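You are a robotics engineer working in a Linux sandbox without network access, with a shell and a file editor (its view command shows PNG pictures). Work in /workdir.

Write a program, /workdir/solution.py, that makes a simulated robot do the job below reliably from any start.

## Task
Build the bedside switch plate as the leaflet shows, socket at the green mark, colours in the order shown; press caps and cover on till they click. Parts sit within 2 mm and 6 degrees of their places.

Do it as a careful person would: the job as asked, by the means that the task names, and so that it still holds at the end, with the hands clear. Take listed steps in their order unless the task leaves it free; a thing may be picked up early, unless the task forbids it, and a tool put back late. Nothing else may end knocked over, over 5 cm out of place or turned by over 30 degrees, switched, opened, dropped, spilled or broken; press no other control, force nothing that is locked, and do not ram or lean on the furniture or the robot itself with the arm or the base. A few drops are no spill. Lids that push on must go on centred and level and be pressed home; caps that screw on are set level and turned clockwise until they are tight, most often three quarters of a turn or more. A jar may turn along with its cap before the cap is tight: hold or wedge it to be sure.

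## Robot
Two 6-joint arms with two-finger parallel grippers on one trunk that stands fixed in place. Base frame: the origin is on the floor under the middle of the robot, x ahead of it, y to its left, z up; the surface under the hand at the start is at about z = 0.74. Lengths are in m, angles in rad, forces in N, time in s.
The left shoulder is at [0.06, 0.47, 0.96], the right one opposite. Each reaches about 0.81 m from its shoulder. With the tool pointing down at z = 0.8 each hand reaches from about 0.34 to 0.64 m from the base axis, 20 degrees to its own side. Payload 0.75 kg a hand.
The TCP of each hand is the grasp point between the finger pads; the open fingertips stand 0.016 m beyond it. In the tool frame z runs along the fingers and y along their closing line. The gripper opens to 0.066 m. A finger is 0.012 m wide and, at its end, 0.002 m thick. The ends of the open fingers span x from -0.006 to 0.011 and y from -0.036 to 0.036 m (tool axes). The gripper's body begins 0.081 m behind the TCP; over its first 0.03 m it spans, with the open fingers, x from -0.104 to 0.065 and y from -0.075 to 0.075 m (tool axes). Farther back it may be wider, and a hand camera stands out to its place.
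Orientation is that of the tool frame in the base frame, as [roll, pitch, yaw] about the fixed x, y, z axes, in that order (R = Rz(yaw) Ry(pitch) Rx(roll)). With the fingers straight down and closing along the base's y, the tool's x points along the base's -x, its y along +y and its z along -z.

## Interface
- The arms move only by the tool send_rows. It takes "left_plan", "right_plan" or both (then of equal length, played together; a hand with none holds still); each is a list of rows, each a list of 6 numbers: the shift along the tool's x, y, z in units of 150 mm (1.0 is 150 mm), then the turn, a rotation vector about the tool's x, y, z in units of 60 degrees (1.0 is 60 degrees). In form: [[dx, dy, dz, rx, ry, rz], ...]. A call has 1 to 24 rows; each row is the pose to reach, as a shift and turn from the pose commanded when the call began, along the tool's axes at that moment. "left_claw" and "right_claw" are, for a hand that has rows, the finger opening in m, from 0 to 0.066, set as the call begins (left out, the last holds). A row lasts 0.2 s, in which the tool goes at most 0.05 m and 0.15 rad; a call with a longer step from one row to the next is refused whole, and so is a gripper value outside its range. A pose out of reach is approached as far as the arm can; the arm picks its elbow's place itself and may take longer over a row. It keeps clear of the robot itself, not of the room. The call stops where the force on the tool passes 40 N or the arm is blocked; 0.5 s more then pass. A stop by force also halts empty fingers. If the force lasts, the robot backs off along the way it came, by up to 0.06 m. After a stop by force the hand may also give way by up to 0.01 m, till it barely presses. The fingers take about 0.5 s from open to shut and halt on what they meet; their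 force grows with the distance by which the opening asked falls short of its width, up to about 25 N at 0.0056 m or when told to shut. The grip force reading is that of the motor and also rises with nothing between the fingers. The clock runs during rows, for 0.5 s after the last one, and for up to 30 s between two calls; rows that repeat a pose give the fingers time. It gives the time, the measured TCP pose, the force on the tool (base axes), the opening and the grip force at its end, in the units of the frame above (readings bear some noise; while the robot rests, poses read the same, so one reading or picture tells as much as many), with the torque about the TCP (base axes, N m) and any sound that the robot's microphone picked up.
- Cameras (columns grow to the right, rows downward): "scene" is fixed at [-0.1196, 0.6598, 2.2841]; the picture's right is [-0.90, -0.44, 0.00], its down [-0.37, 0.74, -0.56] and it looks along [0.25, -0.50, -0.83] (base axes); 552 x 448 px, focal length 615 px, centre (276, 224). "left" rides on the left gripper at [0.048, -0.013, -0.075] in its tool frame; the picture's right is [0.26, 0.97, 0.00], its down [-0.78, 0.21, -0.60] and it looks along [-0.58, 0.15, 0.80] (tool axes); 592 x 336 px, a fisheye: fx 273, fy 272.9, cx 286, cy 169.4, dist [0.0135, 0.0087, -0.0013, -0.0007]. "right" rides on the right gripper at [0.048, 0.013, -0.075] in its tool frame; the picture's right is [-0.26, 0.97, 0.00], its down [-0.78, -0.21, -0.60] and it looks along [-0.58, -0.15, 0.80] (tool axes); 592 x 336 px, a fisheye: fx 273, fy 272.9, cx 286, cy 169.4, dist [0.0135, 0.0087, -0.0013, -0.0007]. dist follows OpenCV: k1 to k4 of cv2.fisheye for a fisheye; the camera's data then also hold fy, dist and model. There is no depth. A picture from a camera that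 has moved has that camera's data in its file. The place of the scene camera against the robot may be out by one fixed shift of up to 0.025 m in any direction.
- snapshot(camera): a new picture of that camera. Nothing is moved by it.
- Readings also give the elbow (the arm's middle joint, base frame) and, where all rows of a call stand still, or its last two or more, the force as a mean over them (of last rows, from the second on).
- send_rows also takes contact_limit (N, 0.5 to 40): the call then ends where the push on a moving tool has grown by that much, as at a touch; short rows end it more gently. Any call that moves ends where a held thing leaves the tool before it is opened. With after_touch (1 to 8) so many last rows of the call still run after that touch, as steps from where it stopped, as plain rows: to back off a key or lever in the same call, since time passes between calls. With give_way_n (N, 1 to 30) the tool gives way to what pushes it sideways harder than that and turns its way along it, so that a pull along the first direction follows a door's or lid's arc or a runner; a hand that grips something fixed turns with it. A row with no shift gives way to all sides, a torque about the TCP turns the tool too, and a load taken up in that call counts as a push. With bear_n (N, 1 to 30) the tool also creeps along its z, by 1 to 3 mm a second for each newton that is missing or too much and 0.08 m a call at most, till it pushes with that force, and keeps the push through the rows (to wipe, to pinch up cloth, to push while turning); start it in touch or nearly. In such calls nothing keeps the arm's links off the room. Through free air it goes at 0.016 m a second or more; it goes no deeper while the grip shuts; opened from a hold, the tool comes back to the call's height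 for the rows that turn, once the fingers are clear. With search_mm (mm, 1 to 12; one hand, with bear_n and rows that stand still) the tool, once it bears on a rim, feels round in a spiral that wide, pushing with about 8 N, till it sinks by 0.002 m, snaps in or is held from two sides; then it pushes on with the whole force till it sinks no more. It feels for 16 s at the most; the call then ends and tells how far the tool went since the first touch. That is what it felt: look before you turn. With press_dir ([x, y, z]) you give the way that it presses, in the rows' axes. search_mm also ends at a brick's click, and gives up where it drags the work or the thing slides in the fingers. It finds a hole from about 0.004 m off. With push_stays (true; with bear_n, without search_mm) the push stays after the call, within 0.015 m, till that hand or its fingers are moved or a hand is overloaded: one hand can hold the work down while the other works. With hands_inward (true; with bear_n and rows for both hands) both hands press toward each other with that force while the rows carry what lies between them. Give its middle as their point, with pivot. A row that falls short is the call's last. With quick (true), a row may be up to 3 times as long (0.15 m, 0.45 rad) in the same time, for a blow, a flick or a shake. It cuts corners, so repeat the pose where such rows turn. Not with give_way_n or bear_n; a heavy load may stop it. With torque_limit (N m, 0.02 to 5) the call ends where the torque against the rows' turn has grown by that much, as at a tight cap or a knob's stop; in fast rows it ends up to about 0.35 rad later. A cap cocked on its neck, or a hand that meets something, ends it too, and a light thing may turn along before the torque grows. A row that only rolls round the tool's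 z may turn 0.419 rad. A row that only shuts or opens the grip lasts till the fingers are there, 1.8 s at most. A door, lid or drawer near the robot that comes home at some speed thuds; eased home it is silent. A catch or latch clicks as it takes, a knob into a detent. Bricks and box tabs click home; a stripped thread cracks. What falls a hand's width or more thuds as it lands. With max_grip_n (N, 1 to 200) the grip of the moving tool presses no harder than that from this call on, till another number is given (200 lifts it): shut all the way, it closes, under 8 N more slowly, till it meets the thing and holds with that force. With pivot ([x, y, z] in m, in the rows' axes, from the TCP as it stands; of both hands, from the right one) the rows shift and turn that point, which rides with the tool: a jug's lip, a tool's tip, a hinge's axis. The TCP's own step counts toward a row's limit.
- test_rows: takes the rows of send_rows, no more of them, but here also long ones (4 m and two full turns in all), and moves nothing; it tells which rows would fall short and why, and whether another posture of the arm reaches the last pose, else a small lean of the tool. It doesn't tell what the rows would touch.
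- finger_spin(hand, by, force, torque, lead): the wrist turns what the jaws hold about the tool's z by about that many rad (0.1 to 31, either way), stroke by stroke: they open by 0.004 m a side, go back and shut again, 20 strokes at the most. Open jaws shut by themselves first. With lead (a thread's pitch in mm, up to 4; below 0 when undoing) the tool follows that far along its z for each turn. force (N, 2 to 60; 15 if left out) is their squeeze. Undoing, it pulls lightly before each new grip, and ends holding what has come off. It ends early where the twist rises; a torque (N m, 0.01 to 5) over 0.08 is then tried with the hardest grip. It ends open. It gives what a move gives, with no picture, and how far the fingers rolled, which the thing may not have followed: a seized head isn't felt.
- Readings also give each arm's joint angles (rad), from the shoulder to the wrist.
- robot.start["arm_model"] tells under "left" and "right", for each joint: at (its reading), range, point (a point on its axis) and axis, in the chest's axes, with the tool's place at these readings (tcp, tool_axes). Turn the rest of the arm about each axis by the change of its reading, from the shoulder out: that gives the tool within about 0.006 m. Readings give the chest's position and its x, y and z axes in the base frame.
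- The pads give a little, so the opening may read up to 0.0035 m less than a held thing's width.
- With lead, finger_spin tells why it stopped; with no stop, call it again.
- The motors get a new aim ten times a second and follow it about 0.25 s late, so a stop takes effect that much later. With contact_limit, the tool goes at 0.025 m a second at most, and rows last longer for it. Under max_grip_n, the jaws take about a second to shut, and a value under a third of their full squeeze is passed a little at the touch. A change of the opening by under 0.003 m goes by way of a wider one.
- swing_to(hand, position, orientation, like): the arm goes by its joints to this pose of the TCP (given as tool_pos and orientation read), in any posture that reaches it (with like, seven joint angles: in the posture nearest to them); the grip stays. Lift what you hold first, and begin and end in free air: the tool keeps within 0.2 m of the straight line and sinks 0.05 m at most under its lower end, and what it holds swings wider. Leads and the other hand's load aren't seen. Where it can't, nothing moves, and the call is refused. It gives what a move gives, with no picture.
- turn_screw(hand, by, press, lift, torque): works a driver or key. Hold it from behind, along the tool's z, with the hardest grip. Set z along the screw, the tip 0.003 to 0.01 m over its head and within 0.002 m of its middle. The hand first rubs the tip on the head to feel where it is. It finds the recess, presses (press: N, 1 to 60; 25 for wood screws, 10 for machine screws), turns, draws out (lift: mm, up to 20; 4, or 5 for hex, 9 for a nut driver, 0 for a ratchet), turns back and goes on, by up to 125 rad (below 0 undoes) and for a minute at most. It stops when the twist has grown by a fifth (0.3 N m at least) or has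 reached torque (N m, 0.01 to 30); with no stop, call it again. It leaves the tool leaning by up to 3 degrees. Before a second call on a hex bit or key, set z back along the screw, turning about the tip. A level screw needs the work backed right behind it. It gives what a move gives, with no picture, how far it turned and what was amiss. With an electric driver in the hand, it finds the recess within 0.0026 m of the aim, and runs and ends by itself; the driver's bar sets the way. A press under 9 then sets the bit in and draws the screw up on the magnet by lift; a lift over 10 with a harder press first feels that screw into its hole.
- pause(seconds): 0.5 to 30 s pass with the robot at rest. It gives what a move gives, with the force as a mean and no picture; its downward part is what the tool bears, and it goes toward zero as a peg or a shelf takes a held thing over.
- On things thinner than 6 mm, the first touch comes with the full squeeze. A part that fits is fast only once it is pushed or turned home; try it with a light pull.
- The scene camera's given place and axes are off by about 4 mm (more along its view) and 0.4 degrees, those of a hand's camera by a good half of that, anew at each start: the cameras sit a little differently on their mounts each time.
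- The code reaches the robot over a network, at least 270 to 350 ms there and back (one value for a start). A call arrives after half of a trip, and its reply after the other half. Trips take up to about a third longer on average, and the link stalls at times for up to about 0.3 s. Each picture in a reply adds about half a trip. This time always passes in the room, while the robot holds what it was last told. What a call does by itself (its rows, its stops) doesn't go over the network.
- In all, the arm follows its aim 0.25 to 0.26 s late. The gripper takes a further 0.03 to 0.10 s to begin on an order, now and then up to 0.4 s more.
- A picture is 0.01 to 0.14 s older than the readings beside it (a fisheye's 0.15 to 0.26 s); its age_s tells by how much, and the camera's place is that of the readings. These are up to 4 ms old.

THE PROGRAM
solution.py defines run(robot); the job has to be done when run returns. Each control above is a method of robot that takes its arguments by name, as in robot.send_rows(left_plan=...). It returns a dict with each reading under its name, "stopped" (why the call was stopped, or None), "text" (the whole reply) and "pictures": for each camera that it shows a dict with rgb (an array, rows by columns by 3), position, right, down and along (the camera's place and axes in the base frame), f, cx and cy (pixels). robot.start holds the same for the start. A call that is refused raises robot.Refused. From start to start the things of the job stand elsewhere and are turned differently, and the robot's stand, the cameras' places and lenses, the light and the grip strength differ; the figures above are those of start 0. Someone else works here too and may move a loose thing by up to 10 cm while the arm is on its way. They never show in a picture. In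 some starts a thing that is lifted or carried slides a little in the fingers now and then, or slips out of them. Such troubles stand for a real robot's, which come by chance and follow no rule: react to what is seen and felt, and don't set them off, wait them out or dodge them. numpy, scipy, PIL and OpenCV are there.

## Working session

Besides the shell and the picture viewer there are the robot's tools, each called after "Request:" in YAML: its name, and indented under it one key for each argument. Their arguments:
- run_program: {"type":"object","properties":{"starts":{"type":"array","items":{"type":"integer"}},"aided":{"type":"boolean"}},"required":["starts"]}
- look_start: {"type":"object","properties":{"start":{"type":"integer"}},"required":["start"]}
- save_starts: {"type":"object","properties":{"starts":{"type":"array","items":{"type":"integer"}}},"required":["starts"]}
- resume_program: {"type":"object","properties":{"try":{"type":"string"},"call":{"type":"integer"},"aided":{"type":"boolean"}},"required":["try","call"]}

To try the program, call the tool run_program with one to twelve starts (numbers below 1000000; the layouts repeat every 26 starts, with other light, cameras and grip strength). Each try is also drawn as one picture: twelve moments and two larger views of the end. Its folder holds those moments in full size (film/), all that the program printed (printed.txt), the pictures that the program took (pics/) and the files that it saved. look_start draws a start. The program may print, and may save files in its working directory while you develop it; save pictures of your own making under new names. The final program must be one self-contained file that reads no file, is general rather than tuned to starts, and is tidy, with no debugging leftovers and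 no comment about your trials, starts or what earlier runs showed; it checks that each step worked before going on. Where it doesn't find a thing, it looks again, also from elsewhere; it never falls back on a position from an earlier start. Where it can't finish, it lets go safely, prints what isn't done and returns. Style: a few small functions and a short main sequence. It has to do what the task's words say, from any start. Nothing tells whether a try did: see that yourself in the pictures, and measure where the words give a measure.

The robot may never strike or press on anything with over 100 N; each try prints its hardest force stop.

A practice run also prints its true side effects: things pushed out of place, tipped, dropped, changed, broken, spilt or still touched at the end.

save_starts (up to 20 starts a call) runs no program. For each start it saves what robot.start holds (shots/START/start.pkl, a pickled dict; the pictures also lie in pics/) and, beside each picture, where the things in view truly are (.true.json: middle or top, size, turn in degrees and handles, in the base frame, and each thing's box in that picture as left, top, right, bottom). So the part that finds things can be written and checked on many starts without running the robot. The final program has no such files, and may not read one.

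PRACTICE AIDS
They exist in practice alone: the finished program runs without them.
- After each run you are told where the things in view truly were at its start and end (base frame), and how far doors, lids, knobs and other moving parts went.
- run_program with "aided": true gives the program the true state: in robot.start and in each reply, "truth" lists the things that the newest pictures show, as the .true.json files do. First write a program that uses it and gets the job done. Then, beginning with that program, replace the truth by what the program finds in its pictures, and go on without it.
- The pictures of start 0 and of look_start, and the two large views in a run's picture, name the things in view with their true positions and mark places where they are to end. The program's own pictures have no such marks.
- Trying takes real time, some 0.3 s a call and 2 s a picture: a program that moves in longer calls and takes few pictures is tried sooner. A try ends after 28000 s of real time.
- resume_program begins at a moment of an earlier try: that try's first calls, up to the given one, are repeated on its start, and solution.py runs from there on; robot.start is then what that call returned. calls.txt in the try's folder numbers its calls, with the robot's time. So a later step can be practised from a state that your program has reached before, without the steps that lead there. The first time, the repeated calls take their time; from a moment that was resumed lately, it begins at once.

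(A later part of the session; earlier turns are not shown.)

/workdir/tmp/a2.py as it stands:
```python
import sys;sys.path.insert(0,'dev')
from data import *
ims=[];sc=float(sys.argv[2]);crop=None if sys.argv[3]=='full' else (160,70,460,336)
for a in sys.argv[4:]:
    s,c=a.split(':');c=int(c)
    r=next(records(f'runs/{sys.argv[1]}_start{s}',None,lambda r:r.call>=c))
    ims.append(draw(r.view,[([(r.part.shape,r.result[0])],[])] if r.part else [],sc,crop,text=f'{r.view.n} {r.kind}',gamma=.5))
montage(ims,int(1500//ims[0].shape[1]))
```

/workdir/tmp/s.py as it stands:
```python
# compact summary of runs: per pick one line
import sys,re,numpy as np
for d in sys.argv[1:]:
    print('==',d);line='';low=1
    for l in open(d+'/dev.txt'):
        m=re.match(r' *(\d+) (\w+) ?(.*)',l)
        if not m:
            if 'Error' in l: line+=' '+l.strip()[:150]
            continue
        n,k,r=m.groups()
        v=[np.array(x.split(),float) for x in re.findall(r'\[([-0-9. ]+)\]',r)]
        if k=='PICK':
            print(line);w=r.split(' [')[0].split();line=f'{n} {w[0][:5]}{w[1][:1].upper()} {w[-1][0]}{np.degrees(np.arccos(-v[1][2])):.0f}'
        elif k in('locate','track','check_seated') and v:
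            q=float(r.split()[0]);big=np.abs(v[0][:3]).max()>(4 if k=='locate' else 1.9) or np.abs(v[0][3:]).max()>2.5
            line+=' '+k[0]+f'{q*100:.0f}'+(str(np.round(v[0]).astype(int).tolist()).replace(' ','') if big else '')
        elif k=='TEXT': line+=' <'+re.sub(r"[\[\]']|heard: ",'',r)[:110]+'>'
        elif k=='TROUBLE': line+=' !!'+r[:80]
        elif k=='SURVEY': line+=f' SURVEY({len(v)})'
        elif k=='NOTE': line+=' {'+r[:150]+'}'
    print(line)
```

Request:
run_program:
  starts: [87,107,29,133,35,113,27,30,144,116,130,114]
  aided: true

```text
start 87: the program ran to its end; ended at 552 s after 183 calls; force stops 0; side effects: none; picture: runs/025_start87/film.png
truly, at the start (base frame, m): grid frame middle [0.302, -0.027, 0.754], turned -83.0 degrees; wide socket module middle [0.627, -0.011, 0.757], turned -116.0 degrees; pilot lamp module middle [0.547, -0.009, 0.757], turned -83.0 degrees; switch module middle [0.424, -0.003, 0.757], turned -85.0 degrees; switch module middle [0.424, 0.076, 0.757], turned -66.0 degrees; switch module middle [0.432, 0.168, 0.757], turned -121.0 degrees; switch module middle [0.311, 0.147, 0.757], turned -74.0 degrees; switch module middle [0.63, 0.14, 0.757], turned -102.0 degrees; socket face middle [0.515, -0.473, 0.746], turned -67.0 degrees; orange lens middle [0.405, -0.465, 0.746], turned -79.0 degrees; red rocker middle [0.449, -0.562, 0.746], turned -76.0 degrees; black rocker middle [0.542, -0.409, 0.746], turned -95.0 degrees; white rocker middle [0.27, -0.496, 0.746], turned -92.0 degrees; blue rocker middle [0.382, -0.529, 0.746], turned -120.0 degrees; black rocker middle [0.437, -0.361, 0.746], turned -103.0 degrees; cover plate middle [0.308, -0.321, 0.757], turned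 -88.0 degrees
truly, at the end (base frame, m): grid frame middle [0.485, -0.19, 0.794], turned -90.0 degrees; wide socket module middle [0.357, -0.052, 0.762], turned -178.0 degrees; pilot lamp module middle [0.353, 0.002, 0.757], turned -90.0 degrees; switch module middle [0.424, -0.003, 0.757], turned -85.0 degrees; switch module middle [0.424, 0.076, 0.757], turned -66.0 degrees; switch module middle [0.432, 0.168, 0.757], turned -121.0 degrees; switch module middle [0.63, 0.14, 0.757], turned -102.0 degrees; socket face middle [0.515, -0.473, 0.746], turned -67.0 degrees; orange lens middle [0.405, -0.465, 0.746], turned -79.0 degrees; red rocker middle [0.449, -0.562, 0.746], turned -76.0 degrees; black rocker middle [0.542, -0.409, 0.746], turned -95.0 degrees; white rocker middle [0.27, -0.496, 0.746], turned -92.0 degrees; blue rocker middle [0.382, -0.529, 0.746], turned -120.0 degrees; black rocker middle [0.437, -0.361, 0.746], turned -103.0 degrees; cover plate middle [0.308, -0.321, 0.757], turned -88.0 degrees; blue dispenser pump head middle [0.405, 0.32, 0.896], slid to -0.0 (shut 0.0, open 0.011)
truly, parts that move: blue dispenser pump head slides from 0 (shut) to 11 (open) mm: -0 at the start, -0 to -0 on the way, -0 at the end
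Not fitted: socket module, switch module, switch module, switch module, switch module, switch module, lamp module, socket face, red rocker, black rocker, white rocker, blue rocker, black rocker, orange lens, cover plate (it is not where it was seen).

start 107: the program ran to its end; ended at 1093 s after 551 calls; force stops 0; side effects: none; picture: runs/025_start107/film.png
truly, at the start (base frame, m): grid frame middle [0.348, -0.03, 0.754], turned -83.0 degrees; wide socket module middle [0.647, 0.037, 0.757], turned -100.0 degrees; pilot lamp module middle [0.566, 0.025, 0.757], turned -66.0 degrees; switch module middle [0.473, 0.023, 0.757], turned -97.0 degrees; switch module middle [0.575, 0.09, 0.757], turned -104.0 degrees; switch module middle [0.491, 0.117, 0.757], turned -64.0 degrees; switch module middle [0.419, 0.164, 0.757], turned -90.0 degrees; switch module middle [0.541, 0.182, 0.757], turned -88.0 degrees; socket face middle [0.551, -0.466, 0.746], turned -67.0 degrees; orange lens middle [0.449, -0.444, 0.746], turned -81.0 degrees; red rocker middle [0.417, -0.543, 0.746], turned -86.0 degrees; black rocker middle [0.563, -0.372, 0.746], turned -86.0 degrees; white rocker middle [0.333, -0.483, 0.746], turned -83.0 degrees; blue rocker middle [0.516, -0.572, 0.746], turned -110.0 degrees; black rocker middle [0.449, -0.403, 0.746], turned -90.0 degrees; cover plate middle [0.34, -0.329, 0.757], turned -93.0 degrees
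truly, at the end (base frame, m): grid frame middle [0.534, -0.19, 0.794], turned -90.0 degrees; wide socket module middle [0.534, -0.123, 0.79], turned -90.0 degrees; pilot lamp module middle [0.534, -0.268, 0.79], turned -90.0 degrees; switch module middle [0.534, -0.246, 0.79], turned -90.0 degrees; socket face middle [0.534, -0.123, 0.805], turned -90.0 degrees; orange lens middle [0.534, -0.268, 0.805], turned -90.0 degrees; red rocker middle [0.534, -0.156, 0.805], turned -90.0 degrees; black rocker middle [0.534, -0.179, 0.805], turned -89.0 degrees; white rocker middle [0.534, -0.201, 0.805], turned -90.0 degrees; blue rocker middle [0.534, -0.224, 0.805], turned -91.0 degrees; black rocker middle [0.534, -0.246, 0.805], turned -90.0 degrees; cover plate middle [0.535, -0.19, 0.802], turned -90.0 degrees; blue dispenser pump head middle [0.455, 0.32, 0.896], slid to -0.0 (shut 0.0, open 0.011); blue dispenser pump middle [0.455, 0.325, 0.811], turned -90.0 degrees; brass thumb nut middle [0.345, 0.32, 0.747], turned 90.0 degrees; frame rest middle [0.34, -0.329, 0.746], turned -93.0 degrees
truly, parts that move: blue dispenser pump head slides from 0 (shut) to 11 (open) mm: -0 at the start, -0 to -0 on the way, -0 at the end

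start 29: the program ran to its end; ended at 1132 s after 555 calls; force stops 0; side effects: none; picture: runs/025_start29/film.png
truly, at the start (base frame, m): grid frame middle [0.348, -0.03, 0.754], turned -83.0 degrees; wide socket module middle [0.647, 0.037, 0.757], turned -100.0 degrees; pilot lamp module middle [0.566, 0.025, 0.757], turned -66.0 degrees; switch module middle [0.473, 0.023, 0.757], turned -97.0 degrees; switch module middle [0.575, 0.09, 0.757], turned -104.0 degrees; switch module middle [0.491, 0.117, 0.757], turned -64.0 degrees; switch module middle [0.419, 0.164, 0.757], turned -90.0 degrees; switch module middle [0.541, 0.182, 0.757], turned -88.0 degrees; socket face middle [0.551, -0.466, 0.746], turned -67.0 degrees; orange lens middle [0.449, -0.444, 0.746], turned -81.0 degrees; red rocker middle [0.417, -0.543, 0.746], turned -86.0 degrees; black rocker middle [0.563, -0.372, 0.746], turned -86.0 degrees; white rocker middle [0.333, -0.483, 0.746], turned -83.0 degrees; blue rocker middle [0.516, -0.572, 0.746], turned -110.0 degrees; black rocker middle [0.449, -0.403, 0.746], turned -90.0 degrees; cover plate middle [0.34, -0.329, 0.757], turned -93.0 degrees
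truly, at the end (base frame, m): grid frame middle [0.535, -0.19, 0.794], turned -90.0 degrees; wide socket module middle [0.535, -0.123, 0.79], turned -90.0 degrees; pilot lamp module middle [0.535, -0.267, 0.79], turned -90.0 degrees; switch module middle [0.535, -0.245, 0.79], turned -90.0 degrees; socket face middle [0.535, -0.123, 0.805], turned -90.0 degrees; orange lens middle [0.535, -0.267, 0.805], turned -90.0 degrees; red rocker middle [0.535, -0.156, 0.805], turned -90.0 degrees; black rocker middle [0.535, -0.245, 0.805], turned -90.0 degrees; white rocker middle [0.535, -0.201, 0.805], turned -90.0 degrees; blue rocker middle [0.535, -0.223, 0.805], turned -89.0 degrees; black rocker middle [0.535, -0.178, 0.805], turned -90.0 degrees; cover plate middle [0.535, -0.19, 0.802], turned -90.0 degrees; blue dispenser pump head middle [0.455, 0.32, 0.896], slid to -0.0 (shut 0.0, open 0.011); blue dispenser pump middle [0.455, 0.325, 0.811], turned -90.0 degrees; frame rest middle [0.34, -0.329, 0.746], turned -93.0 degrees; black dispenser pump head middle [0.525, 0.32, 0.896], slid to -0.0 (shut 0.0, open 0.011)
truly, parts that move: blue dispenser pump head slides from 0 (shut) to 11 (open) mm: -0 at the start, -0 to -0 on the way, -0 at the end; black dispenser pump head slides from 0 (shut) to 11 (open) mm: -0 at the start, -0 to -0 on the way, -0 at the end

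start 133: the program ran to its end; ended at 1120 s after 555 calls; force stops 0; side effects: none; picture: runs/025_start133/film.png
truly, at the start (base frame, m): grid frame middle [0.348, -0.03, 0.754], turned -83.0 degrees; wide socket module middle [0.647, 0.037, 0.757], turned -100.0 degrees; pilot lamp module middle [0.566, 0.025, 0.757], turned -66.0 degrees; switch module middle [0.473, 0.023, 0.757], turned -97.0 degrees; switch module middle [0.575, 0.09, 0.757], turned -104.0 degrees; switch module middle [0.491, 0.117, 0.757], turned -64.0 degrees; switch module middle [0.419, 0.164, 0.757], turned -90.0 degrees; switch module middle [0.541, 0.182, 0.757], turned -88.0 degrees; socket face middle [0.551, -0.466, 0.746], turned -67.0 degrees; orange lens middle [0.449, -0.444, 0.746], turned -81.0 degrees; red rocker middle [0.417, -0.543, 0.746], turned -86.0 degrees; black rocker middle [0.563, -0.372, 0.746], turned -86.0 degrees; white rocker middle [0.333, -0.483, 0.746], turned -83.0 degrees; blue rocker middle [0.516, -0.572, 0.746], turned -110.0 degrees; black rocker middle [0.449, -0.403, 0.746], turned -90.0 degrees; cover plate middle [0.34, -0.329, 0.757], turned -93.0 degrees
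truly, at the end (base frame, m): grid frame middle [0.535, -0.19, 0.794], turned -90.0 degrees; wide socket module middle [0.535, -0.123, 0.79], turned -90.0 degrees; pilot lamp module middle [0.534, -0.267, 0.79], turned -90.0 degrees; switch module middle [0.534, -0.245, 0.79], turned -90.0 degrees; socket face middle [0.535, -0.123, 0.805], turned -90.0 degrees; orange lens middle [0.534, -0.267, 0.805], turned -89.0 degrees; red rocker middle [0.535, -0.157, 0.805], turned -90.0 degrees; black rocker middle [0.534, -0.178, 0.805], turned -91.0 degrees; white rocker middle [0.534, -0.2, 0.805], turned -90.0 degrees; blue rocker middle [0.535, -0.222, 0.805], turned -90.0 degrees; black rocker middle [0.534, -0.245, 0.805], turned -90.0 degrees; cover plate middle [0.535, -0.19, 0.802], turned -90.0 degrees; blue dispenser pump head middle [0.455, 0.32, 0.896], slid to -0.0 (shut 0.0, open 0.011); blue dispenser pump middle [0.455, 0.325, 0.811], turned -90.0 degrees; brass thumb nut middle [0.345, 0.32, 0.747], turned 90.0 degrees; frame rest middle [0.34, -0.329, 0.746], turned -93.0 degrees
truly, parts that move: blue dispenser pump head slides from 0 (shut) to 11 (open) mm: -0 at the start, -0 to -0 on the way, -0 at the end

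start 35: the program ran to its end; ended at 1309 s after 617 calls; force stops 0; side effects: none; picture: runs/025_start35/film.png
truly, at the start (base frame, m): grid frame middle [0.302, -0.027, 0.754], turned -83.0 degrees; wide socket module middle [0.627, -0.011, 0.757], turned -116.0 degrees; pilot lamp module middle [0.547, -0.009, 0.757], turned -83.0 degrees; switch module middle [0.424, -0.003, 0.757], turned -85.0 degrees; switch module middle [0.424, 0.076, 0.757], turned -66.0 degrees; switch module middle [0.432, 0.168, 0.757], turned -121.0 degrees; switch module middle [0.311, 0.147, 0.757], turned -74.0 degrees; switch module middle [0.63, 0.14, 0.757], turned -102.0 degrees; socket face middle [0.515, -0.473, 0.746], turned -67.0 degrees; orange lens middle [0.405, -0.465, 0.746], turned -79.0 degrees; red rocker middle [0.449, -0.562, 0.746], turned -76.0 degrees; black rocker middle [0.542, -0.409, 0.746], turned -95.0 degrees; white rocker middle [0.27, -0.496, 0.746], turned -92.0 degrees; blue rocker middle [0.382, -0.529, 0.746], turned -120.0 degrees; black rocker middle [0.437, -0.361, 0.746], turned -103.0 degrees; cover plate middle [0.308, -0.321, 0.757], turned -88.0 degrees
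truly, at the end (base frame, m): grid frame middle [0.485, -0.19, 0.794], turned -90.0 degrees; pilot lamp module middle [0.484, -0.267, 0.79], turned -90.0 degrees; switch module middle [0.485, -0.2, 0.79], turned -90.0 degrees; switch module middle [0.485, -0.245, 0.79], turned -90.0 degrees; switch module middle [0.484, -0.222, 0.79], turned -90.0 degrees; socket face middle [0.485, -0.123, 0.805], turned -91.0 degrees; orange lens middle [0.484, -0.267, 0.805], turned -90.0 degrees; red rocker middle [0.484, -0.156, 0.805], turned -90.0 degrees; black rocker middle [0.484, -0.178, 0.805], turned -90.0 degrees; white rocker middle [0.485, -0.2, 0.805], turned -90.0 degrees; blue rocker middle [0.484, -0.222, 0.805], turned -91.0 degrees; black rocker middle [0.485, -0.245, 0.805], turned -90.0 degrees; cover plate middle [0.485, -0.19, 0.802], turned -90.0 degrees; blue dispenser pump head middle [0.405, 0.32, 0.896], slid to -0.0 (shut 0.0, open 0.011); blue dispenser pump middle [0.405, 0.325, 0.811], turned -90.0 degrees; frame rest middle [0.308, -0.321, 0.746], turned -88.0 degrees
truly, parts that move: blue dispenser pump head slides from 0 (shut) to 11 (open) mm: -0 at the start, -0 to -0 on the way, -0 at the end

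start 113: the program ran to its end; ended at 1141 s after 520 calls; force stops 0; side effects: none; picture: runs/025_start113/film.png
truly, at the start (base frame, m): grid frame middle [0.302, -0.027, 0.754], turned -83.0 degrees; wide socket module middle [0.627, -0.011, 0.757], turned -116.0 degrees; pilot lamp module middle [0.547, -0.009, 0.757], turned -83.0 degrees; switch module middle [0.424, -0.003, 0.757], turned -85.0 degrees; switch module middle [0.424, 0.076, 0.757], turned -66.0 degrees; switch module middle [0.432, 0.168, 0.757], turned -121.0 degrees; switch module middle [0.311, 0.147, 0.757], turned -74.0 degrees; switch module middle [0.63, 0.14, 0.757], turned -102.0 degrees; socket face middle [0.515, -0.473, 0.746], turned -67.0 degrees; orange lens middle [0.405, -0.465, 0.746], turned -79.0 degrees; red rocker middle [0.449, -0.562, 0.746], turned -76.0 degrees; black rocker middle [0.542, -0.409, 0.746], turned -95.0 degrees; white rocker middle [0.27, -0.496, 0.746], turned -92.0 degrees; blue rocker middle [0.382, -0.529, 0.746], turned -120.0 degrees; black rocker middle [0.437, -0.361, 0.746], turned -103.0 degrees; cover plate middle [0.308, -0.321, 0.757], turned -88.0 degrees
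truly, at the end (base frame, m): grid frame middle [0.485, -0.189, 0.794], turned -90.0 degrees; pilot lamp module middle [0.484, -0.267, 0.79], turned -90.0 degrees; switch module middle [0.484, -0.245, 0.79], turned -90.0 degrees; switch module middle [0.484, -0.223, 0.79], turned -90.0 degrees; socket face middle [0.485, -0.122, 0.805], turned -90.0 degrees; orange lens middle [0.484, -0.267, 0.805], turned -90.0 degrees; red rocker middle [0.485, -0.156, 0.805], turned -90.0 degrees; black rocker middle [0.484, -0.178, 0.805], turned -90.0 degrees; white rocker middle [0.484, -0.2, 0.805], turned -89.0 degrees; blue rocker middle [0.484, -0.223, 0.805], turned -90.0 degrees; black rocker middle [0.484, -0.245, 0.805], turned -90.0 degrees; cover plate middle [0.485, -0.19, 0.802], turned -90.0 degrees; blue dispenser pump head middle [0.405, 0.32, 0.896], slid to -0.0 (shut 0.0, open 0.011); blue dispenser pump middle [0.405, 0.325, 0.811], turned -90.0 degrees; frame rest middle [0.308, -0.321, 0.746], turned -88.0 degrees; black dispenser pump head middle [0.475, 0.32, 0.896], slid to -0.0 (shut 0.0, open 0.011)
truly, parts that move: blue dispenser pump head slides from 0 (shut) to 11 (open) mm: -0 at the start, -0 to -0 on the way, -0 at the end; black dispenser pump head slides from 0 (shut) to 11 (open) mm: -0 at the start, -0 to -0 on the way, -0 at the end

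start 27: the program ran to its end; ended at 1060 s after 516 calls; force stops 0; side effects: none; picture: runs/025_start27/film.png
truly, at the start (base frame, m): grid frame middle [0.286, -0.048, 0.754], turned -90.0 degrees; wide socket module middle [0.635, 0.041, 0.757], turned -108.0 degrees; pilot lamp module middle [0.546, 0.045, 0.757], turned -122.0 degrees; switch module middle [0.423, -0.013, 0.757], turned -72.0 degrees; switch module middle [0.466, 0.081, 0.757], turned -94.0 degrees; switch module middle [0.403, 0.099, 0.757], turned -95.0 degrees; switch module middle [0.435, 0.174, 0.757], turned -99.0 degrees; switch module middle [0.508, 0.19, 0.757], turned -88.0 degrees; socket face middle [0.522, -0.464, 0.746], turned -73.0 degrees; orange lens middle [0.428, -0.46, 0.746], turned -81.0 degrees; red rocker middle [0.44, -0.552, 0.746], turned -78.0 degrees; black rocker middle [0.513, -0.404, 0.746], turned -80.0 degrees; white rocker middle [0.373, -0.519, 0.746], turned -90.0 degrees; blue rocker middle [0.546, -0.545, 0.746], turned -83.0 degrees; black rocker middle [0.437, -0.364, 0.746], turned -92.0 degrees; cover plate middle [0.315, -0.326, 0.757], turned -99.0 degrees
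truly, at the end (base frame, m): grid frame middle [0.484, -0.19, 0.794], turned -90.0 degrees; pilot lamp module middle [0.484, -0.267, 0.79], turned -90.0 degrees; switch module middle [0.484, -0.245, 0.79], turned -90.0 degrees; socket face middle [0.484, -0.122, 0.805], turned -90.0 degrees; orange lens middle [0.484, -0.267, 0.805], turned -90.0 degrees; red rocker middle [0.484, -0.156, 0.805], turned -90.0 degrees; black rocker middle [0.484, -0.178, 0.805], turned -90.0 degrees; white rocker middle [0.484, -0.2, 0.805], turned -90.0 degrees; blue rocker middle [0.484, -0.222, 0.805], turned -90.0 degrees; black rocker middle [0.484, -0.245, 0.805], turned -90.0 degrees; cover plate middle [0.485, -0.19, 0.802], turned -90.0 degrees; blue dispenser pump head middle [0.405, 0.32, 0.896], slid to -0.0 (shut 0.0, open 0.011); blue dispenser pump middle [0.405, 0.325, 0.811], turned -90.0 degrees; brass thumb nut middle [0.295, 0.32, 0.747], turned 90.0 degrees; frame rest middle [0.315, -0.326, 0.746], turned -99.0 degrees; brass thumb nut middle [0.295, 0.39, 0.747], turned 90.0 degrees
truly, parts that move: blue dispenser pump head slides from 0 (shut) to 11 (open) mm: -0 at the start, -0 to -0 on the way, -0 at the end; black dispenser pump head slides from 0 (shut) to 11 (open) mm: -0 at the start, -0 to -0 on the way, -0 at the end; green dispenser pump head slides from 0 (shut) to 11 (open) mm: -0 at the start, -0 to -0 on the way, -0 at the end

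start 30: the program ran to its end; ended at 1032 s after 510 calls; force stops 0; side effects: none; picture: runs/025_start30/film.png
truly, at the start (base frame, m): grid frame middle [0.286, -0.027, 0.754], turned -92.0 degrees; wide socket module middle [0.518, 0.069, 0.757], turned -88.0 degrees; pilot lamp module middle [0.511, -0.002, 0.757], turned -89.0 degrees; switch module middle [0.432, 0.012, 0.757], turned -70.0 degrees; switch module middle [0.387, 0.068, 0.757], turned -96.0 degrees; switch module middle [0.45, 0.107, 0.757], turned -95.0 degrees; switch module middle [0.385, 0.165, 0.757], turned -54.0 degrees; switch module middle [0.625, 0.033, 0.757], turned -64.0 degrees; socket face middle [0.528, -0.485, 0.746], turned -90.0 degrees; orange lens middle [0.435, -0.437, 0.746], turned -63.0 degrees; red rocker middle [0.432, -0.489, 0.746], turned -90.0 degrees; black rocker middle [0.495, -0.376, 0.746], turned -111.0 degrees; white rocker middle [0.3, -0.489, 0.746], turned -88.0 degrees; blue rocker middle [0.446, -0.552, 0.746], turned -104.0 degrees; black rocker middle [0.433, -0.354, 0.746], turned -94.0 degrees; cover plate middle [0.318, -0.312, 0.757], turned -97.0 degrees
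truly, at the end (base frame, m): grid frame middle [0.485, -0.19, 0.794], turned -90.0 degrees; wide socket module middle [0.484, -0.124, 0.79], turned -90.0 degrees; pilot lamp module middle [0.484, -0.267, 0.79], turned -90.0 degrees; switch module middle [0.484, -0.201, 0.79], turned -90.0 degrees; switch module middle [0.484, -0.245, 0.79], turned -90.0 degrees; switch module middle [0.484, -0.223, 0.79], turned -90.0 degrees; switch module middle [0.484, -0.179, 0.79], turned -90.0 degrees; switch module middle [0.484, -0.157, 0.79], turned -90.0 degrees; socket face middle [0.484, -0.124, 0.805], turned -90.0 degrees; orange lens middle [0.484, -0.267, 0.805], turned -90.0 degrees; red rocker middle [0.484, -0.157, 0.805], turned -90.0 degrees; black rocker middle [0.484, -0.179, 0.805], turned -90.0 degrees; white rocker middle [0.484, -0.201, 0.805], turned -90.0 degrees; blue rocker middle [0.484, -0.223, 0.805], turned -90.0 degrees; black rocker middle [0.484, -0.245, 0.805], turned -90.0 degrees; cover plate middle [0.485, -0.19, 0.802], turned -90.0 degrees
truly, parts that move: blue dispenser pump head slides from 0 (shut) to 11 (open) mm: -0 at the start, -0 to -0 on the way, -0 at the end; green dispenser pump head slides from 0 (shut) to 11 (open) mm: -0 at the start, -0 to -0 on the way, -0 at the end; black dispenser pump head slides from 0 (shut) to 11 (open) mm: -0 at the start, -0 to -0 on the way, -0 at the end

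start 144: the program ran to its end; ended at 1105 s after 538 calls; force stops 0; side effects: none; picture: runs/025_start144/film.png
truly, at the start (base frame, m): grid frame middle [0.308, -0.034, 0.754], turned -101.0 degrees; wide socket module middle [0.627, 0.075, 0.757], turned -91.0 degrees; pilot lamp module middle [0.596, -0.016, 0.757], turned -76.0 degrees; switch module middle [0.514, 0.061, 0.757], turned -95.0 degrees; switch module middle [0.434, -0.008, 0.757], turned -99.0 degrees; switch module middle [0.413, 0.117, 0.757], turned -70.0 degrees; switch module middle [0.324, 0.151, 0.757], turned -125.0 degrees; switch module middle [0.415, 0.179, 0.757], turned -48.0 degrees; socket face middle [0.517, -0.477, 0.746], turned -89.0 degrees; orange lens middle [0.412, -0.432, 0.746], turned -85.0 degrees; red rocker middle [0.432, -0.514, 0.746], turned -78.0 degrees; black rocker middle [0.492, -0.364, 0.746], turned -79.0 degrees; white rocker middle [0.299, -0.477, 0.746], turned -116.0 degrees; blue rocker middle [0.602, -0.556, 0.746], turned -75.0 degrees; black rocker middle [0.418, -0.369, 0.746], turned -78.0 degrees; cover plate middle [0.304, -0.314, 0.757], turned -94.0 degrees
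truly, at the end (base frame, m): grid frame middle [0.485, -0.19, 0.794], turned -90.0 degrees; pilot lamp module middle [0.485, -0.267, 0.79], turned -90.0 degrees; switch module middle [0.485, -0.245, 0.79], turned -90.0 degrees; switch module middle [0.485, -0.223, 0.79], turned -90.0 degrees; switch module middle [0.485, -0.178, 0.79], turned -90.0 degrees; switch module middle [0.485, -0.156, 0.79], turned -90.0 degrees; switch module middle [0.485, -0.2, 0.79], turned -90.0 degrees; socket face middle [0.485, -0.123, 0.805], turned -90.0 degrees; orange lens middle [0.485, -0.267, 0.805], turned -90.0 degrees; red rocker middle [0.485, -0.156, 0.805], turned -90.0 degrees; black rocker middle [0.485, -0.178, 0.805], turned -90.0 degrees; white rocker middle [0.485, -0.2, 0.805], turned -90.0 degrees; blue rocker middle [0.485, -0.223, 0.805], turned -90.0 degrees; black rocker middle [0.485, -0.245, 0.805], turned -90.0 degrees; cover plate middle [0.485, -0.19, 0.802], turned -90.0 degrees; blue dispenser pump head middle [0.405, 0.32, 0.896], slid to -0.0 (shut 0.0, open 0.011)
truly, parts that move: blue dispenser pump head slides from 0 (shut) to 11 (open) mm: -0 at the start, -0 to -0 on the way, -0 at the end

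start 116: the program ran to its end; ended at 1103 s after 550 calls; force stops 0; side effects: none; picture: runs/025_start116/film.png
truly, at the start (base frame, m): grid frame middle [0.357, -0.061, 0.754], turned -78.0 degrees; wide socket module middle [0.552, 0.085, 0.757], turned -76.0 degrees; pilot lamp module middle [0.573, -0.004, 0.757], turned -105.0 degrees; switch module middle [0.474, 0.016, 0.757], turned -99.0 degrees; switch module middle [0.475, 0.077, 0.757], turned -106.0 degrees; switch module middle [0.49, 0.176, 0.757], turned -107.0 degrees; switch module middle [0.317, 0.135, 0.757], turned -62.0 degrees; switch module middle [0.556, 0.164, 0.757], turned -109.0 degrees; socket face middle [0.658, -0.367, 0.746], turned -102.0 degrees; orange lens middle [0.524, -0.464, 0.746], turned -87.0 degrees; red rocker middle [0.434, -0.54, 0.746], turned -98.0 degrees; black rocker middle [0.549, -0.423, 0.746], turned -87.0 degrees; white rocker middle [0.313, -0.494, 0.746], turned -57.0 degrees; blue rocker middle [0.621, -0.469, 0.746], turned -107.0 degrees; black rocker middle [0.477, -0.392, 0.746], turned -112.0 degrees; cover plate middle [0.368, -0.322, 0.757], turned -92.0 degrees
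truly, at the end (base frame, m): grid frame middle [0.535, -0.19, 0.794], turned -90.0 degrees; pilot lamp module middle [0.534, -0.267, 0.79], turned -90.0 degrees; switch module middle [0.534, -0.222, 0.79], turned -90.0 degrees; switch module middle [0.534, -0.245, 0.79], turned -90.0 degrees; socket face middle [0.534, -0.122, 0.805], turned -90.0 degrees; orange lens middle [0.534, -0.267, 0.805], turned -90.0 degrees; red rocker middle [0.534, -0.156, 0.805], turned -90.0 degrees; black rocker middle [0.534, -0.178, 0.805], turned -90.0 degrees; white rocker middle [0.534, -0.2, 0.805], turned -90.0 degrees; blue rocker middle [0.534, -0.222, 0.805], turned -90.0 degrees; black rocker middle [0.534, -0.245, 0.805], turned -90.0 degrees; cover plate middle [0.535, -0.19, 0.802], turned -90.0 degrees; blue dispenser pump head middle [0.455, 0.32, 0.896], slid to -0.0 (shut 0.0, open 0.011); blue dispenser pump middle [0.455, 0.325, 0.811], turned -90.0 degrees; frame rest middle [0.368, -0.322, 0.746], turned -92.0 degrees; black dispenser pump head middle [0.525, 0.32, 0.896], slid to -0.0 (shut 0.0, open 0.011)
truly, parts that move: blue dispenser pump head slides from 0 (shut) to 11 (open) mm: -0 at the start, -0 to -0 on the way, -0 at the end; black dispenser pump head slides from 0 (shut) to 11 (open) mm: -0 at the start, -0 to -0 on the way, -0 at the end

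start 130: the program ran to its end; ended at 1031 s after 528 calls; force stops 0; side effects: none; picture: runs/025_start130/film.png
truly, at the start (base frame, m): grid frame middle [0.321, -0.034, 0.754], turned -89.0 degrees; wide socket module middle [0.576, -0.003, 0.757], turned -110.0 degrees; pilot lamp module middle [0.507, -0.001, 0.757], turned -91.0 degrees; switch module middle [0.486, 0.063, 0.757], turned -85.0 degrees; switch module middle [0.423, 0.041, 0.757], turned -85.0 degrees; switch module middle [0.435, 0.176, 0.757], turned -83.0 degrees; switch module middle [0.366, 0.131, 0.757], turned -49.0 degrees; switch module middle [0.511, 0.136, 0.757], turned -89.0 degrees; socket face middle [0.488, -0.482, 0.746], turned -101.0 degrees; orange lens middle [0.42, -0.453, 0.746], turned -91.0 degrees; red rocker middle [0.407, -0.535, 0.746], turned -84.0 degrees; black rocker middle [0.488, -0.427, 0.746], turned -97.0 degrees; white rocker middle [0.263, -0.499, 0.746], turned -116.0 degrees; blue rocker middle [0.536, -0.553, 0.746], turned -100.0 degrees; black rocker middle [0.428, -0.372, 0.746], turned -124.0 degrees; cover plate middle [0.324, -0.332, 0.757], turned -92.0 degrees
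truly, at the end (base frame, m): grid frame middle [0.484, -0.19, 0.794], turned -90.0 degrees; wide socket module middle [0.484, -0.124, 0.79], turned -90.0 degrees; pilot lamp module middle [0.484, -0.267, 0.79], turned -90.0 degrees; switch module middle [0.484, -0.245, 0.79], turned -90.0 degrees; switch module middle [0.484, -0.157, 0.79], turned -90.0 degrees; switch module middle [0.484, -0.223, 0.79], turned -90.0 degrees; switch module middle [0.484, -0.2, 0.79], turned -90.0 degrees; switch module middle [0.484, -0.178, 0.79], turned -90.0 degrees; socket face middle [0.484, -0.124, 0.805], turned -90.0 degrees; orange lens middle [0.484, -0.267, 0.805], turned -90.0 degrees; red rocker middle [0.484, -0.157, 0.805], turned -90.0 degrees; black rocker middle [0.484, -0.178, 0.805], turned -90.0 degrees; white rocker middle [0.484, -0.2, 0.805], turned -90.0 degrees; blue rocker middle [0.484, -0.223, 0.805], turned -90.0 degrees; black rocker middle [0.484, -0.245, 0.805], turned -90.0 degrees; cover plate middle [0.485, -0.19, 0.802], turned -90.0 degrees
truly, parts that move: blue dispenser pump head slides from 0 (shut) to 11 (open) mm: -0 at the start, -0 to -0 on the way, -0 at the end

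start 114: the program ran to its end; ended at 1071 s after 536 calls; force stops 0; side effects: none; picture: runs/025_start114/film.png
truly, at the start (base frame, m): grid frame middle [0.306, -0.079, 0.754], turned -80.0 degrees; wide socket module middle [0.524, 0.079, 0.757], turned -96.0 degrees; pilot lamp module middle [0.456, 0.057, 0.757], turned -101.0 degrees; switch module middle [0.443, 0.008, 0.757], turned -78.0 degrees; switch module middle [0.37, 0.075, 0.757], turned -111.0 degrees; switch module middle [0.303, 0.071, 0.757], turned -94.0 degrees; switch module middle [0.419, 0.193, 0.757], turned -92.0 degrees; switch module middle [0.61, 0.043, 0.757], turned -120.0 degrees; socket face middle [0.5, -0.458, 0.746], turned -98.0 degrees; orange lens middle [0.427, -0.433, 0.746], turned -83.0 degrees; red rocker middle [0.413, -0.496, 0.746], turned -119.0 degrees; black rocker middle [0.504, -0.368, 0.746], turned -98.0 degrees; white rocker middle [0.323, -0.505, 0.746], turned -90.0 degrees; blue rocker middle [0.597, -0.567, 0.746], turned -84.0 degrees; black rocker middle [0.406, -0.39, 0.746], turned -89.0 degrees; cover plate middle [0.302, -0.339, 0.757], turned -87.0 degrees
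truly, at the end (base frame, m): grid frame middle [0.484, -0.189, 0.794], turned -90.0 degrees; pilot lamp module middle [0.484, -0.267, 0.79], turned -90.0 degrees; socket face middle [0.484, -0.122, 0.805], turned -90.0 degrees; orange lens middle [0.484, -0.267, 0.805], turned -90.0 degrees; red rocker middle [0.484, -0.156, 0.805], turned -90.0 degrees; black rocker middle [0.484, -0.245, 0.805], turned -89.0 degrees; white rocker middle [0.484, -0.2, 0.805], turned -89.0 degrees; blue rocker middle [0.484, -0.222, 0.805], turned -90.0 degrees; black rocker middle [0.484, -0.178, 0.805], turned -90.0 degrees; cover plate middle [0.485, -0.19, 0.802], turned -90.0 degrees; blue dispenser pump middle [0.405, 0.325, 0.811], turned -90.0 degrees; brass thumb nut middle [0.295, 0.32, 0.747], turned 90.0 degrees; frame rest middle [0.302, -0.339, 0.746], turned -87.0 degrees; black dispenser pump head middle [0.475, 0.32, 0.896], slid to -0.0 (shut 0.0, open 0.011); brass thumb nut middle [0.295, 0.39, 0.747], turned 90.0 degrees; black dispenser pump middle [0.475, 0.325, 0.811], turned -90.0 degrees
truly, parts that move: black dispenser pump head slides from 0 (shut) to 11 (open) mm: -0 at the start, -0 to -0 on the way, -0 at the end
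```

```bash
cd /workdir; cp solution.py tmp/sol_025.py; python3 tmp/s.py runs/025_* | cut -c1-250 | grep -E '==|!!|pop|(t[0-9]+.*){7}' | head -70
```

```text
== runs/025_start107
133 switcM r4 !!it is not where it was seen l32[-39,-11,0,0,0,-86] {recover} SURVEY(14)
362 sockeF r12 l87 l79 t71 t70 t69 t67 <snap> <pop> <snap> {p9:1:0}
446 blueR r20 l90 l88 t76 t85 t86 t83 t87 t87 t86 t85 t87 t85 <snap> {p9:1:0}
== runs/025_start113
94 sockeM l45 l87 l79 !!the fingers did not close on it {recover}
105 sockeM l47 !!it is not where it was seen l83[9,28,-1,0,1,38] {recover}
== runs/025_start114
371 whiteR r0 l92 l85 t83 t86 t92 t88 t92 t89 t95 t90 t90[0,0,1,0,3,0] t89 t90 t92 t91 t91 <snap> {p9:1:0}
431 blueR r0 l88 l85 t81 t90 t88 t85 t82[0,0,1,0,6,0] t82 t83[0,0,1,0,4,0] t77 t79 t79 <snap> {p9:1:0}
== runs/025_start116
== runs/025_start130
== runs/025_start133
338 lampM r0 l76 l75 t81 t78 t76 t76 t79 t77 t75 t78 t74 t72 t76 t75 {p9:1:0}
== runs/025_start144
469 blackR r0 l61 l63 t61 t78[-1,1,-2,0,2,0] t75 t76 <snap> <pop> <snap> {p9:1:0}
== runs/025_start27
== runs/025_start29
429 whiteR r0 l85 !!it is not where it was seen l14 {recover} SURVEY(5)
== runs/025_start30
475 coverP r0 l82 l88 t87 t82 t84 t80 c83 <snap> <pop> {p9:1:0} <snap> {p13:1:0}
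== runs/025_start35
125 sockeM l20 l64 l60 t60 t58 !!the right hand does not reach it {recover}
209 switcM r35 l68 l61 t66 t56 !!the right hand does not reach it {recover}
== runs/025_start87
94 sockeM l45 l83 l76 !!the fingers did not close on it {recover}
105 sockeM l46 !!it is not where it was seen l78[15,31,-1,-1,0,12] {recover}
110 sockeM r45 l72 l76 t64[-4,0,0,2,1,1] <stopped in row 8 (right hand): the held thing left the tool; the commanded pose is now the measured one> !!the right arm stopped: stopped in row 8 (right hand): the held thing left the to {recover} SURVEY(15)
131 sockeM r40 !!it is not where it was seen l49[-1,-11,2,0,0,91] {recover}
151 sockeM r0 !!it is not where it was seen l40[-7,0,0,0,0,2] {recover} SURVEY(15)
165 sockeM r0 !!it is not where it was seen l40[1,4,3,0,0,-1] {recover} SURVEY(15)
178 sockeM r0 !!it is not where it was seen l39[-2,-6,0,0,0,-1]
```

```bash
cd /workdir && for s in 87; do echo == $s; grep -E 'PLAN|TROUBLE|locate|track|NOTE|TEXT' runs/025_start$s/dev.txt | cut -c1-150 | sed -n '7,50p'; done;  grep -E 'PLAN' runs/025_start35/dev.txt runs/025_start113/dev.txt -h | cut -c1-150
```

```text
== 87
  80 PLAN socket module left lean45 s20 yaw-105 [507 107] room -1 5 slack 0.26 0.43
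  80 PLAN lamp module right lean35 s-4 yaw-90 [348 1] room 0 32 slack 0.22 0.66
  82 locate 0.80 [-0.8 -1.2 1.5 0.4 0.0 0.5]
  84 locate 0.70 [0.1 0.2 -0.1 0.0 0.4 0.0]
  88 track 0.78 [-0.4 1.6 0.7 1.0 0.4 -0.0]
  90 track 0.80 [0.0 -0.2 -0.9 0.1 0.1 -0.2]
  94 PLAN socket module left lean45 s20 yaw-105 [507 107] room 28 5 slack 0.26 0.43
  98 locate 0.83 [0.8 0.3 0.8 1.0 -0.3 -1.0]
 100 locate 0.76 [-0.2 -0.5 0.5 0.5 0.2 0.1]
 102 TROUBLE the fingers did not close on it
 102 NOTE recover
 105 PLAN socket module left lean45 s13 yaw-105 [483 74] room 26 8 slack 0.15 0.53
 107 TROUBLE it is not where it was seen
 107 locate 0.78 [14.9 31.4 -1.4 -0.7 0.5 11.9]
 107 NOTE recover
 110 PLAN socket module right lean45 s20 yaw-15 [356 -55] room -61 8 slack 0.16 0.51
 113 locate 0.72 [-1.4 -1.6 1.3 -0.1 0.6 -0.1]
 115 locate 0.76 [0.3 -0.3 0.1 -0.1 0.3 -0.2]
 119 track 0.64 [-4.4 0.1 0.4 1.5 1.4 1.2]
 120 TEXT ['stopped in row 8 (right hand): the held thing left the tool; the commanded pose is now the measured one']
 120 TROUBLE the right arm stopped: stopped in row 8 (right hand): the held thing left the tool; the commanded pose is now the measured one
 122 NOTE recover
 131 PLAN socket module right lean40 s-4 yaw-15 [356 -55] room -39 8 slack 0.24 0.26
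 133 TROUBLE it is not where it was seen
 133 locate 0.49 [-1.4 -10.7 1.9 0.2 0.0 91.3]
 133 NOTE recover
 136 PLAN socket module right lean45 s-4 yaw-90 [356 -55] room -45 0 slack 0.23 0.68
 138 locate 0.43 [-1.3 5.5 0.2 -0.5 0.0 3.0]
 140 locate 0.43 [-0.3 -1.3 2.0 0.3 0.3 -0.0]
 144 track 0.54 [0.1 -0.8 4.9 -9.2 0.0 0.2]
 147 track 0.63 [-0.4 -0.3 -0.8 -2.0 0.5 -0.3]
 154 TROUBLE it is not where it was seen
 154 locate 0.40 [-7.0 0.1 0.5 -0.1 -0.1 2.4]
 154 NOTE recover
 167 TROUBLE it is not where it was seen
 167 locate 0.40 [1.0 4.3 2.9 -0.0 -0.0 -1.0]
 167 NOTE recover
 180 TROUBLE it is not where it was seen
 180 locate 0.39 [-1.5 -6.1 0.1 -0.0 0.1 -0.9]
  80 PLAN socket module left lean45 s20 yaw-105 [511 108] room 0 7 slack 0.28 0.41
  80 PLAN lamp module right lean35 s-4 yaw-90 [352 -29] room 0 34 slack 0.24 0.86
  94 PLAN socket module left lean45 s13 yaw-105 [487 148] room 26 7 slack 0.10 0.40
 110 PLAN socket module left lean0 s0 yaw90 [503 132] room 22 29 slack 0.72 0.52
 125 PLAN socket module left lean20 s-2 yaw-90 [480 28] room 26 12 slack 0.94 0.49
 143 PLAN socket module right lean25 s-2 yaw0 [353 -157] room 7 8 slack 0.16 0.63
 180 PLAN switch module left lean25 s-2 yaw-90 [543 156] room 64 25 slack 0.42 0.93
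 195 PLAN switch module left lean25 s-2 yaw-90 [488 20] room 25 12 slack 0.93 0.48
 209 PLAN switch module right lean35 s-4 yaw-90 [353 -149] room 9 11 slack 0.27 0.78
 256 PLAN switch module left lean0 s0 yaw180 [423 155] room 33 38 slack 1.15 1.08
 272 PLAN switch module left lean0 s0 yaw-90 [344 34] room 16 16 slack 1.08 0.86
 336 PLAN switch module left lean0 s0 yaw180 [344 2] room 47 13 slack 1.14 0.65
 374 PLAN switch module right lean35 s-4 yaw-90 [353 -149] room 28 11 slack 0.57 0.76
  80 PLAN socket module left lean45 s13 yaw-105 [506 100] room 0 10 slack 0.11 0.44
  80 PLAN lamp module right lean35 s-4 yaw-90 [347 2] room 0 31 slack 0.27 0.67
  94 PLAN socket module left lean45 s20 yaw-105 [506 100] room 28 11 slack 0.29 0.44
 105 PLAN socket module left lean45 s13 yaw-105 [506 100] room 25 10 slack 0.20 0.44
 110 PLAN socket module right lean45 s7 yaw-75 [356 -54] room -30 7 slack 0.18 0.76
 149 PLAN switch module left lean30 s-3 yaw-90 [356 -54] room 61 11 slack 0.57 0.58
 187 PLAN switch module left lean10 s-1 yaw180 [356 -54] room 38 16 slack 1.16 0.41
 248 PLAN switch module left lean15 s-1 yaw-90 [356 -46] room 34 12 slack 1.00 0.47
 286 PLAN switch module left lean20 s-2 yaw-90 [356 -46] room 32 10 slack 0.92 0.54
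```

```bash
cd /workdir && python3 tmp/a2.py 025 1.25 full 87:100 87:107 113:100 113:107 35:100 35:104; grep -A14 -m2 'PICK socket' runs/025_start87/dev.txt | head -16 | cut -c1-200;  grep -A14 -m1 'PICK socket' runs/025_start35/dev.txt | cut -c1-200
```

```text
  94 PICK socket module left [625 -4 740 0 0 -115] z [0.540 -0.456 -0.707] 53.914656245740176
  96 move r [376.0 -394.2 876.6] miss [-1.0 0.1 -1.2 -0.4 0.1 0.2] F [10 4 -5] o65.7
  97 move l [572.1 39.9 808.7] miss [-0.6 0.1 -0.4 0.1 0.4 0.1] F [-15 12 5] o66.0
  98 cal left 0.92 [-1.0 0.5 -1.2 0.3 -0.3 0.0] [-11 3 0 -10 -21 27 -15 -1 3]
  98 locate 0.83 [0.8 0.3 0.8 1.0 -0.3 -1.0]
  99 move l [590.8 24.2 783.9] miss [-0.9 0.5 -0.4 0.3 0.1 -0.0] F [-18 14 6] o66.0
 100 cal left 0.88 [-0.2 -0.0 0.2 -0.1 -0.1 -0.0] [-10 3 -1 -9 -22 27 -15 -0 3]
 100 locate 0.76 [-0.2 -0.5 0.5 0.5 0.2 0.1]
 101 move l [601.0 15.1 770.3] miss [-0.6 0.4 -1.3 0.1 0.2 0.1] F [-20 18 6] o66.0
 102 TROUBLE the fingers did not close on it
 102 NOTE recover
 104 move l [601.5 14.6 804.8] miss [0.5 -1.7 6.5 -0.4 -0.4 -0.1] F [21 -18 -9] o8.1
 105 PLAN socket module left lean45 s13 yaw-105 [483 74] room 26 8 slack 0.15 0.53
 105 PICK socket module left [624 -5 741 1 -2 -116] z [0.549 -0.474 -0.689] 53.914656245740176
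 106 move l [575.6 37.1 808.3] miss [1.2 -0.3 6.1 -0.3 -0.4 -0.2] F [18 -16 -8] o66.0
 107 cal left 0.87 [-0.0 0.2 0.4 0.1 -0.1 -0.0] [-12 3 -0 -11 -23 25 -16 -1 4]
  94 PICK socket module left [621 -3 740 0 0 -115] z [0.538 -0.457 -0.708] 53.914656245740176
  96 move r [372.7 -393.0 876.6] miss [0.0 -0.0 -0.6 -0.1 0.4 0.3] F [8 4 -6] o65.6
  97 move l [573.2 37.5 809.1] miss [-1.5 -0.7 0.6 -0.0 0.3 0.2] F [-15 13 4] o65.9
  98 cal left 0.92 [-0.2 0.3 -1.1 0.2 -0.5 0.0] [-14 1 -3 -9 -20 23 -20 -1 1]
  98 locate 0.82 [0.4 0.2 1.0 1.2 -0.1 -0.6]
  99 move l [591.5 21.8 784.5] miss [-0.5 0.1 -0.6 0.3 0.3 -0.0] F [-20 14 6] o65.9
 100 cal left 0.92 [0.2 0.5 0.6 -0.2 -0.4 -0.1] [-13 -0 -4 -10 -25 22 -20 1 -0]
 100 locate 0.80 [-0.4 -0.4 1.0 0.6 0.2 0.1]
 101 move l [601.9 13.0 771.4] miss [-1.4 -1.0 0.5 -0.1 0.1 0.0] F [-21 17 6] o65.9
 103 move l [600.9 11.8 784.1] miss [0.9 -0.5 3.1 -0.0 0.0 0.0] F [24 -20 -10] o44.2
 104 cal left 0.94 [0.1 -0.8 -0.4 -0.1 0.0 0.0] [-13 -1 -4 -10 -25 23 -20 0 -1]
 104 track 0.53 [-0.6 1.4 0.4 0.7 -1.0 1.4]
 105 move l [462.2 146.9 782.6] miss [1.2 -1.0 1.9 -0.6 0.2 -0.2] F [-3 4 5] o44.2
 106 cal left 0.75 [-0.8 -0.6 0.3 0.0 0.1 -0.2] [-13 1 -4 -11 -28 22 -20 0 0]
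 106 track 0.56 [0.3 -0.5 -2.1 -5.9 -0.7 0.3]
```

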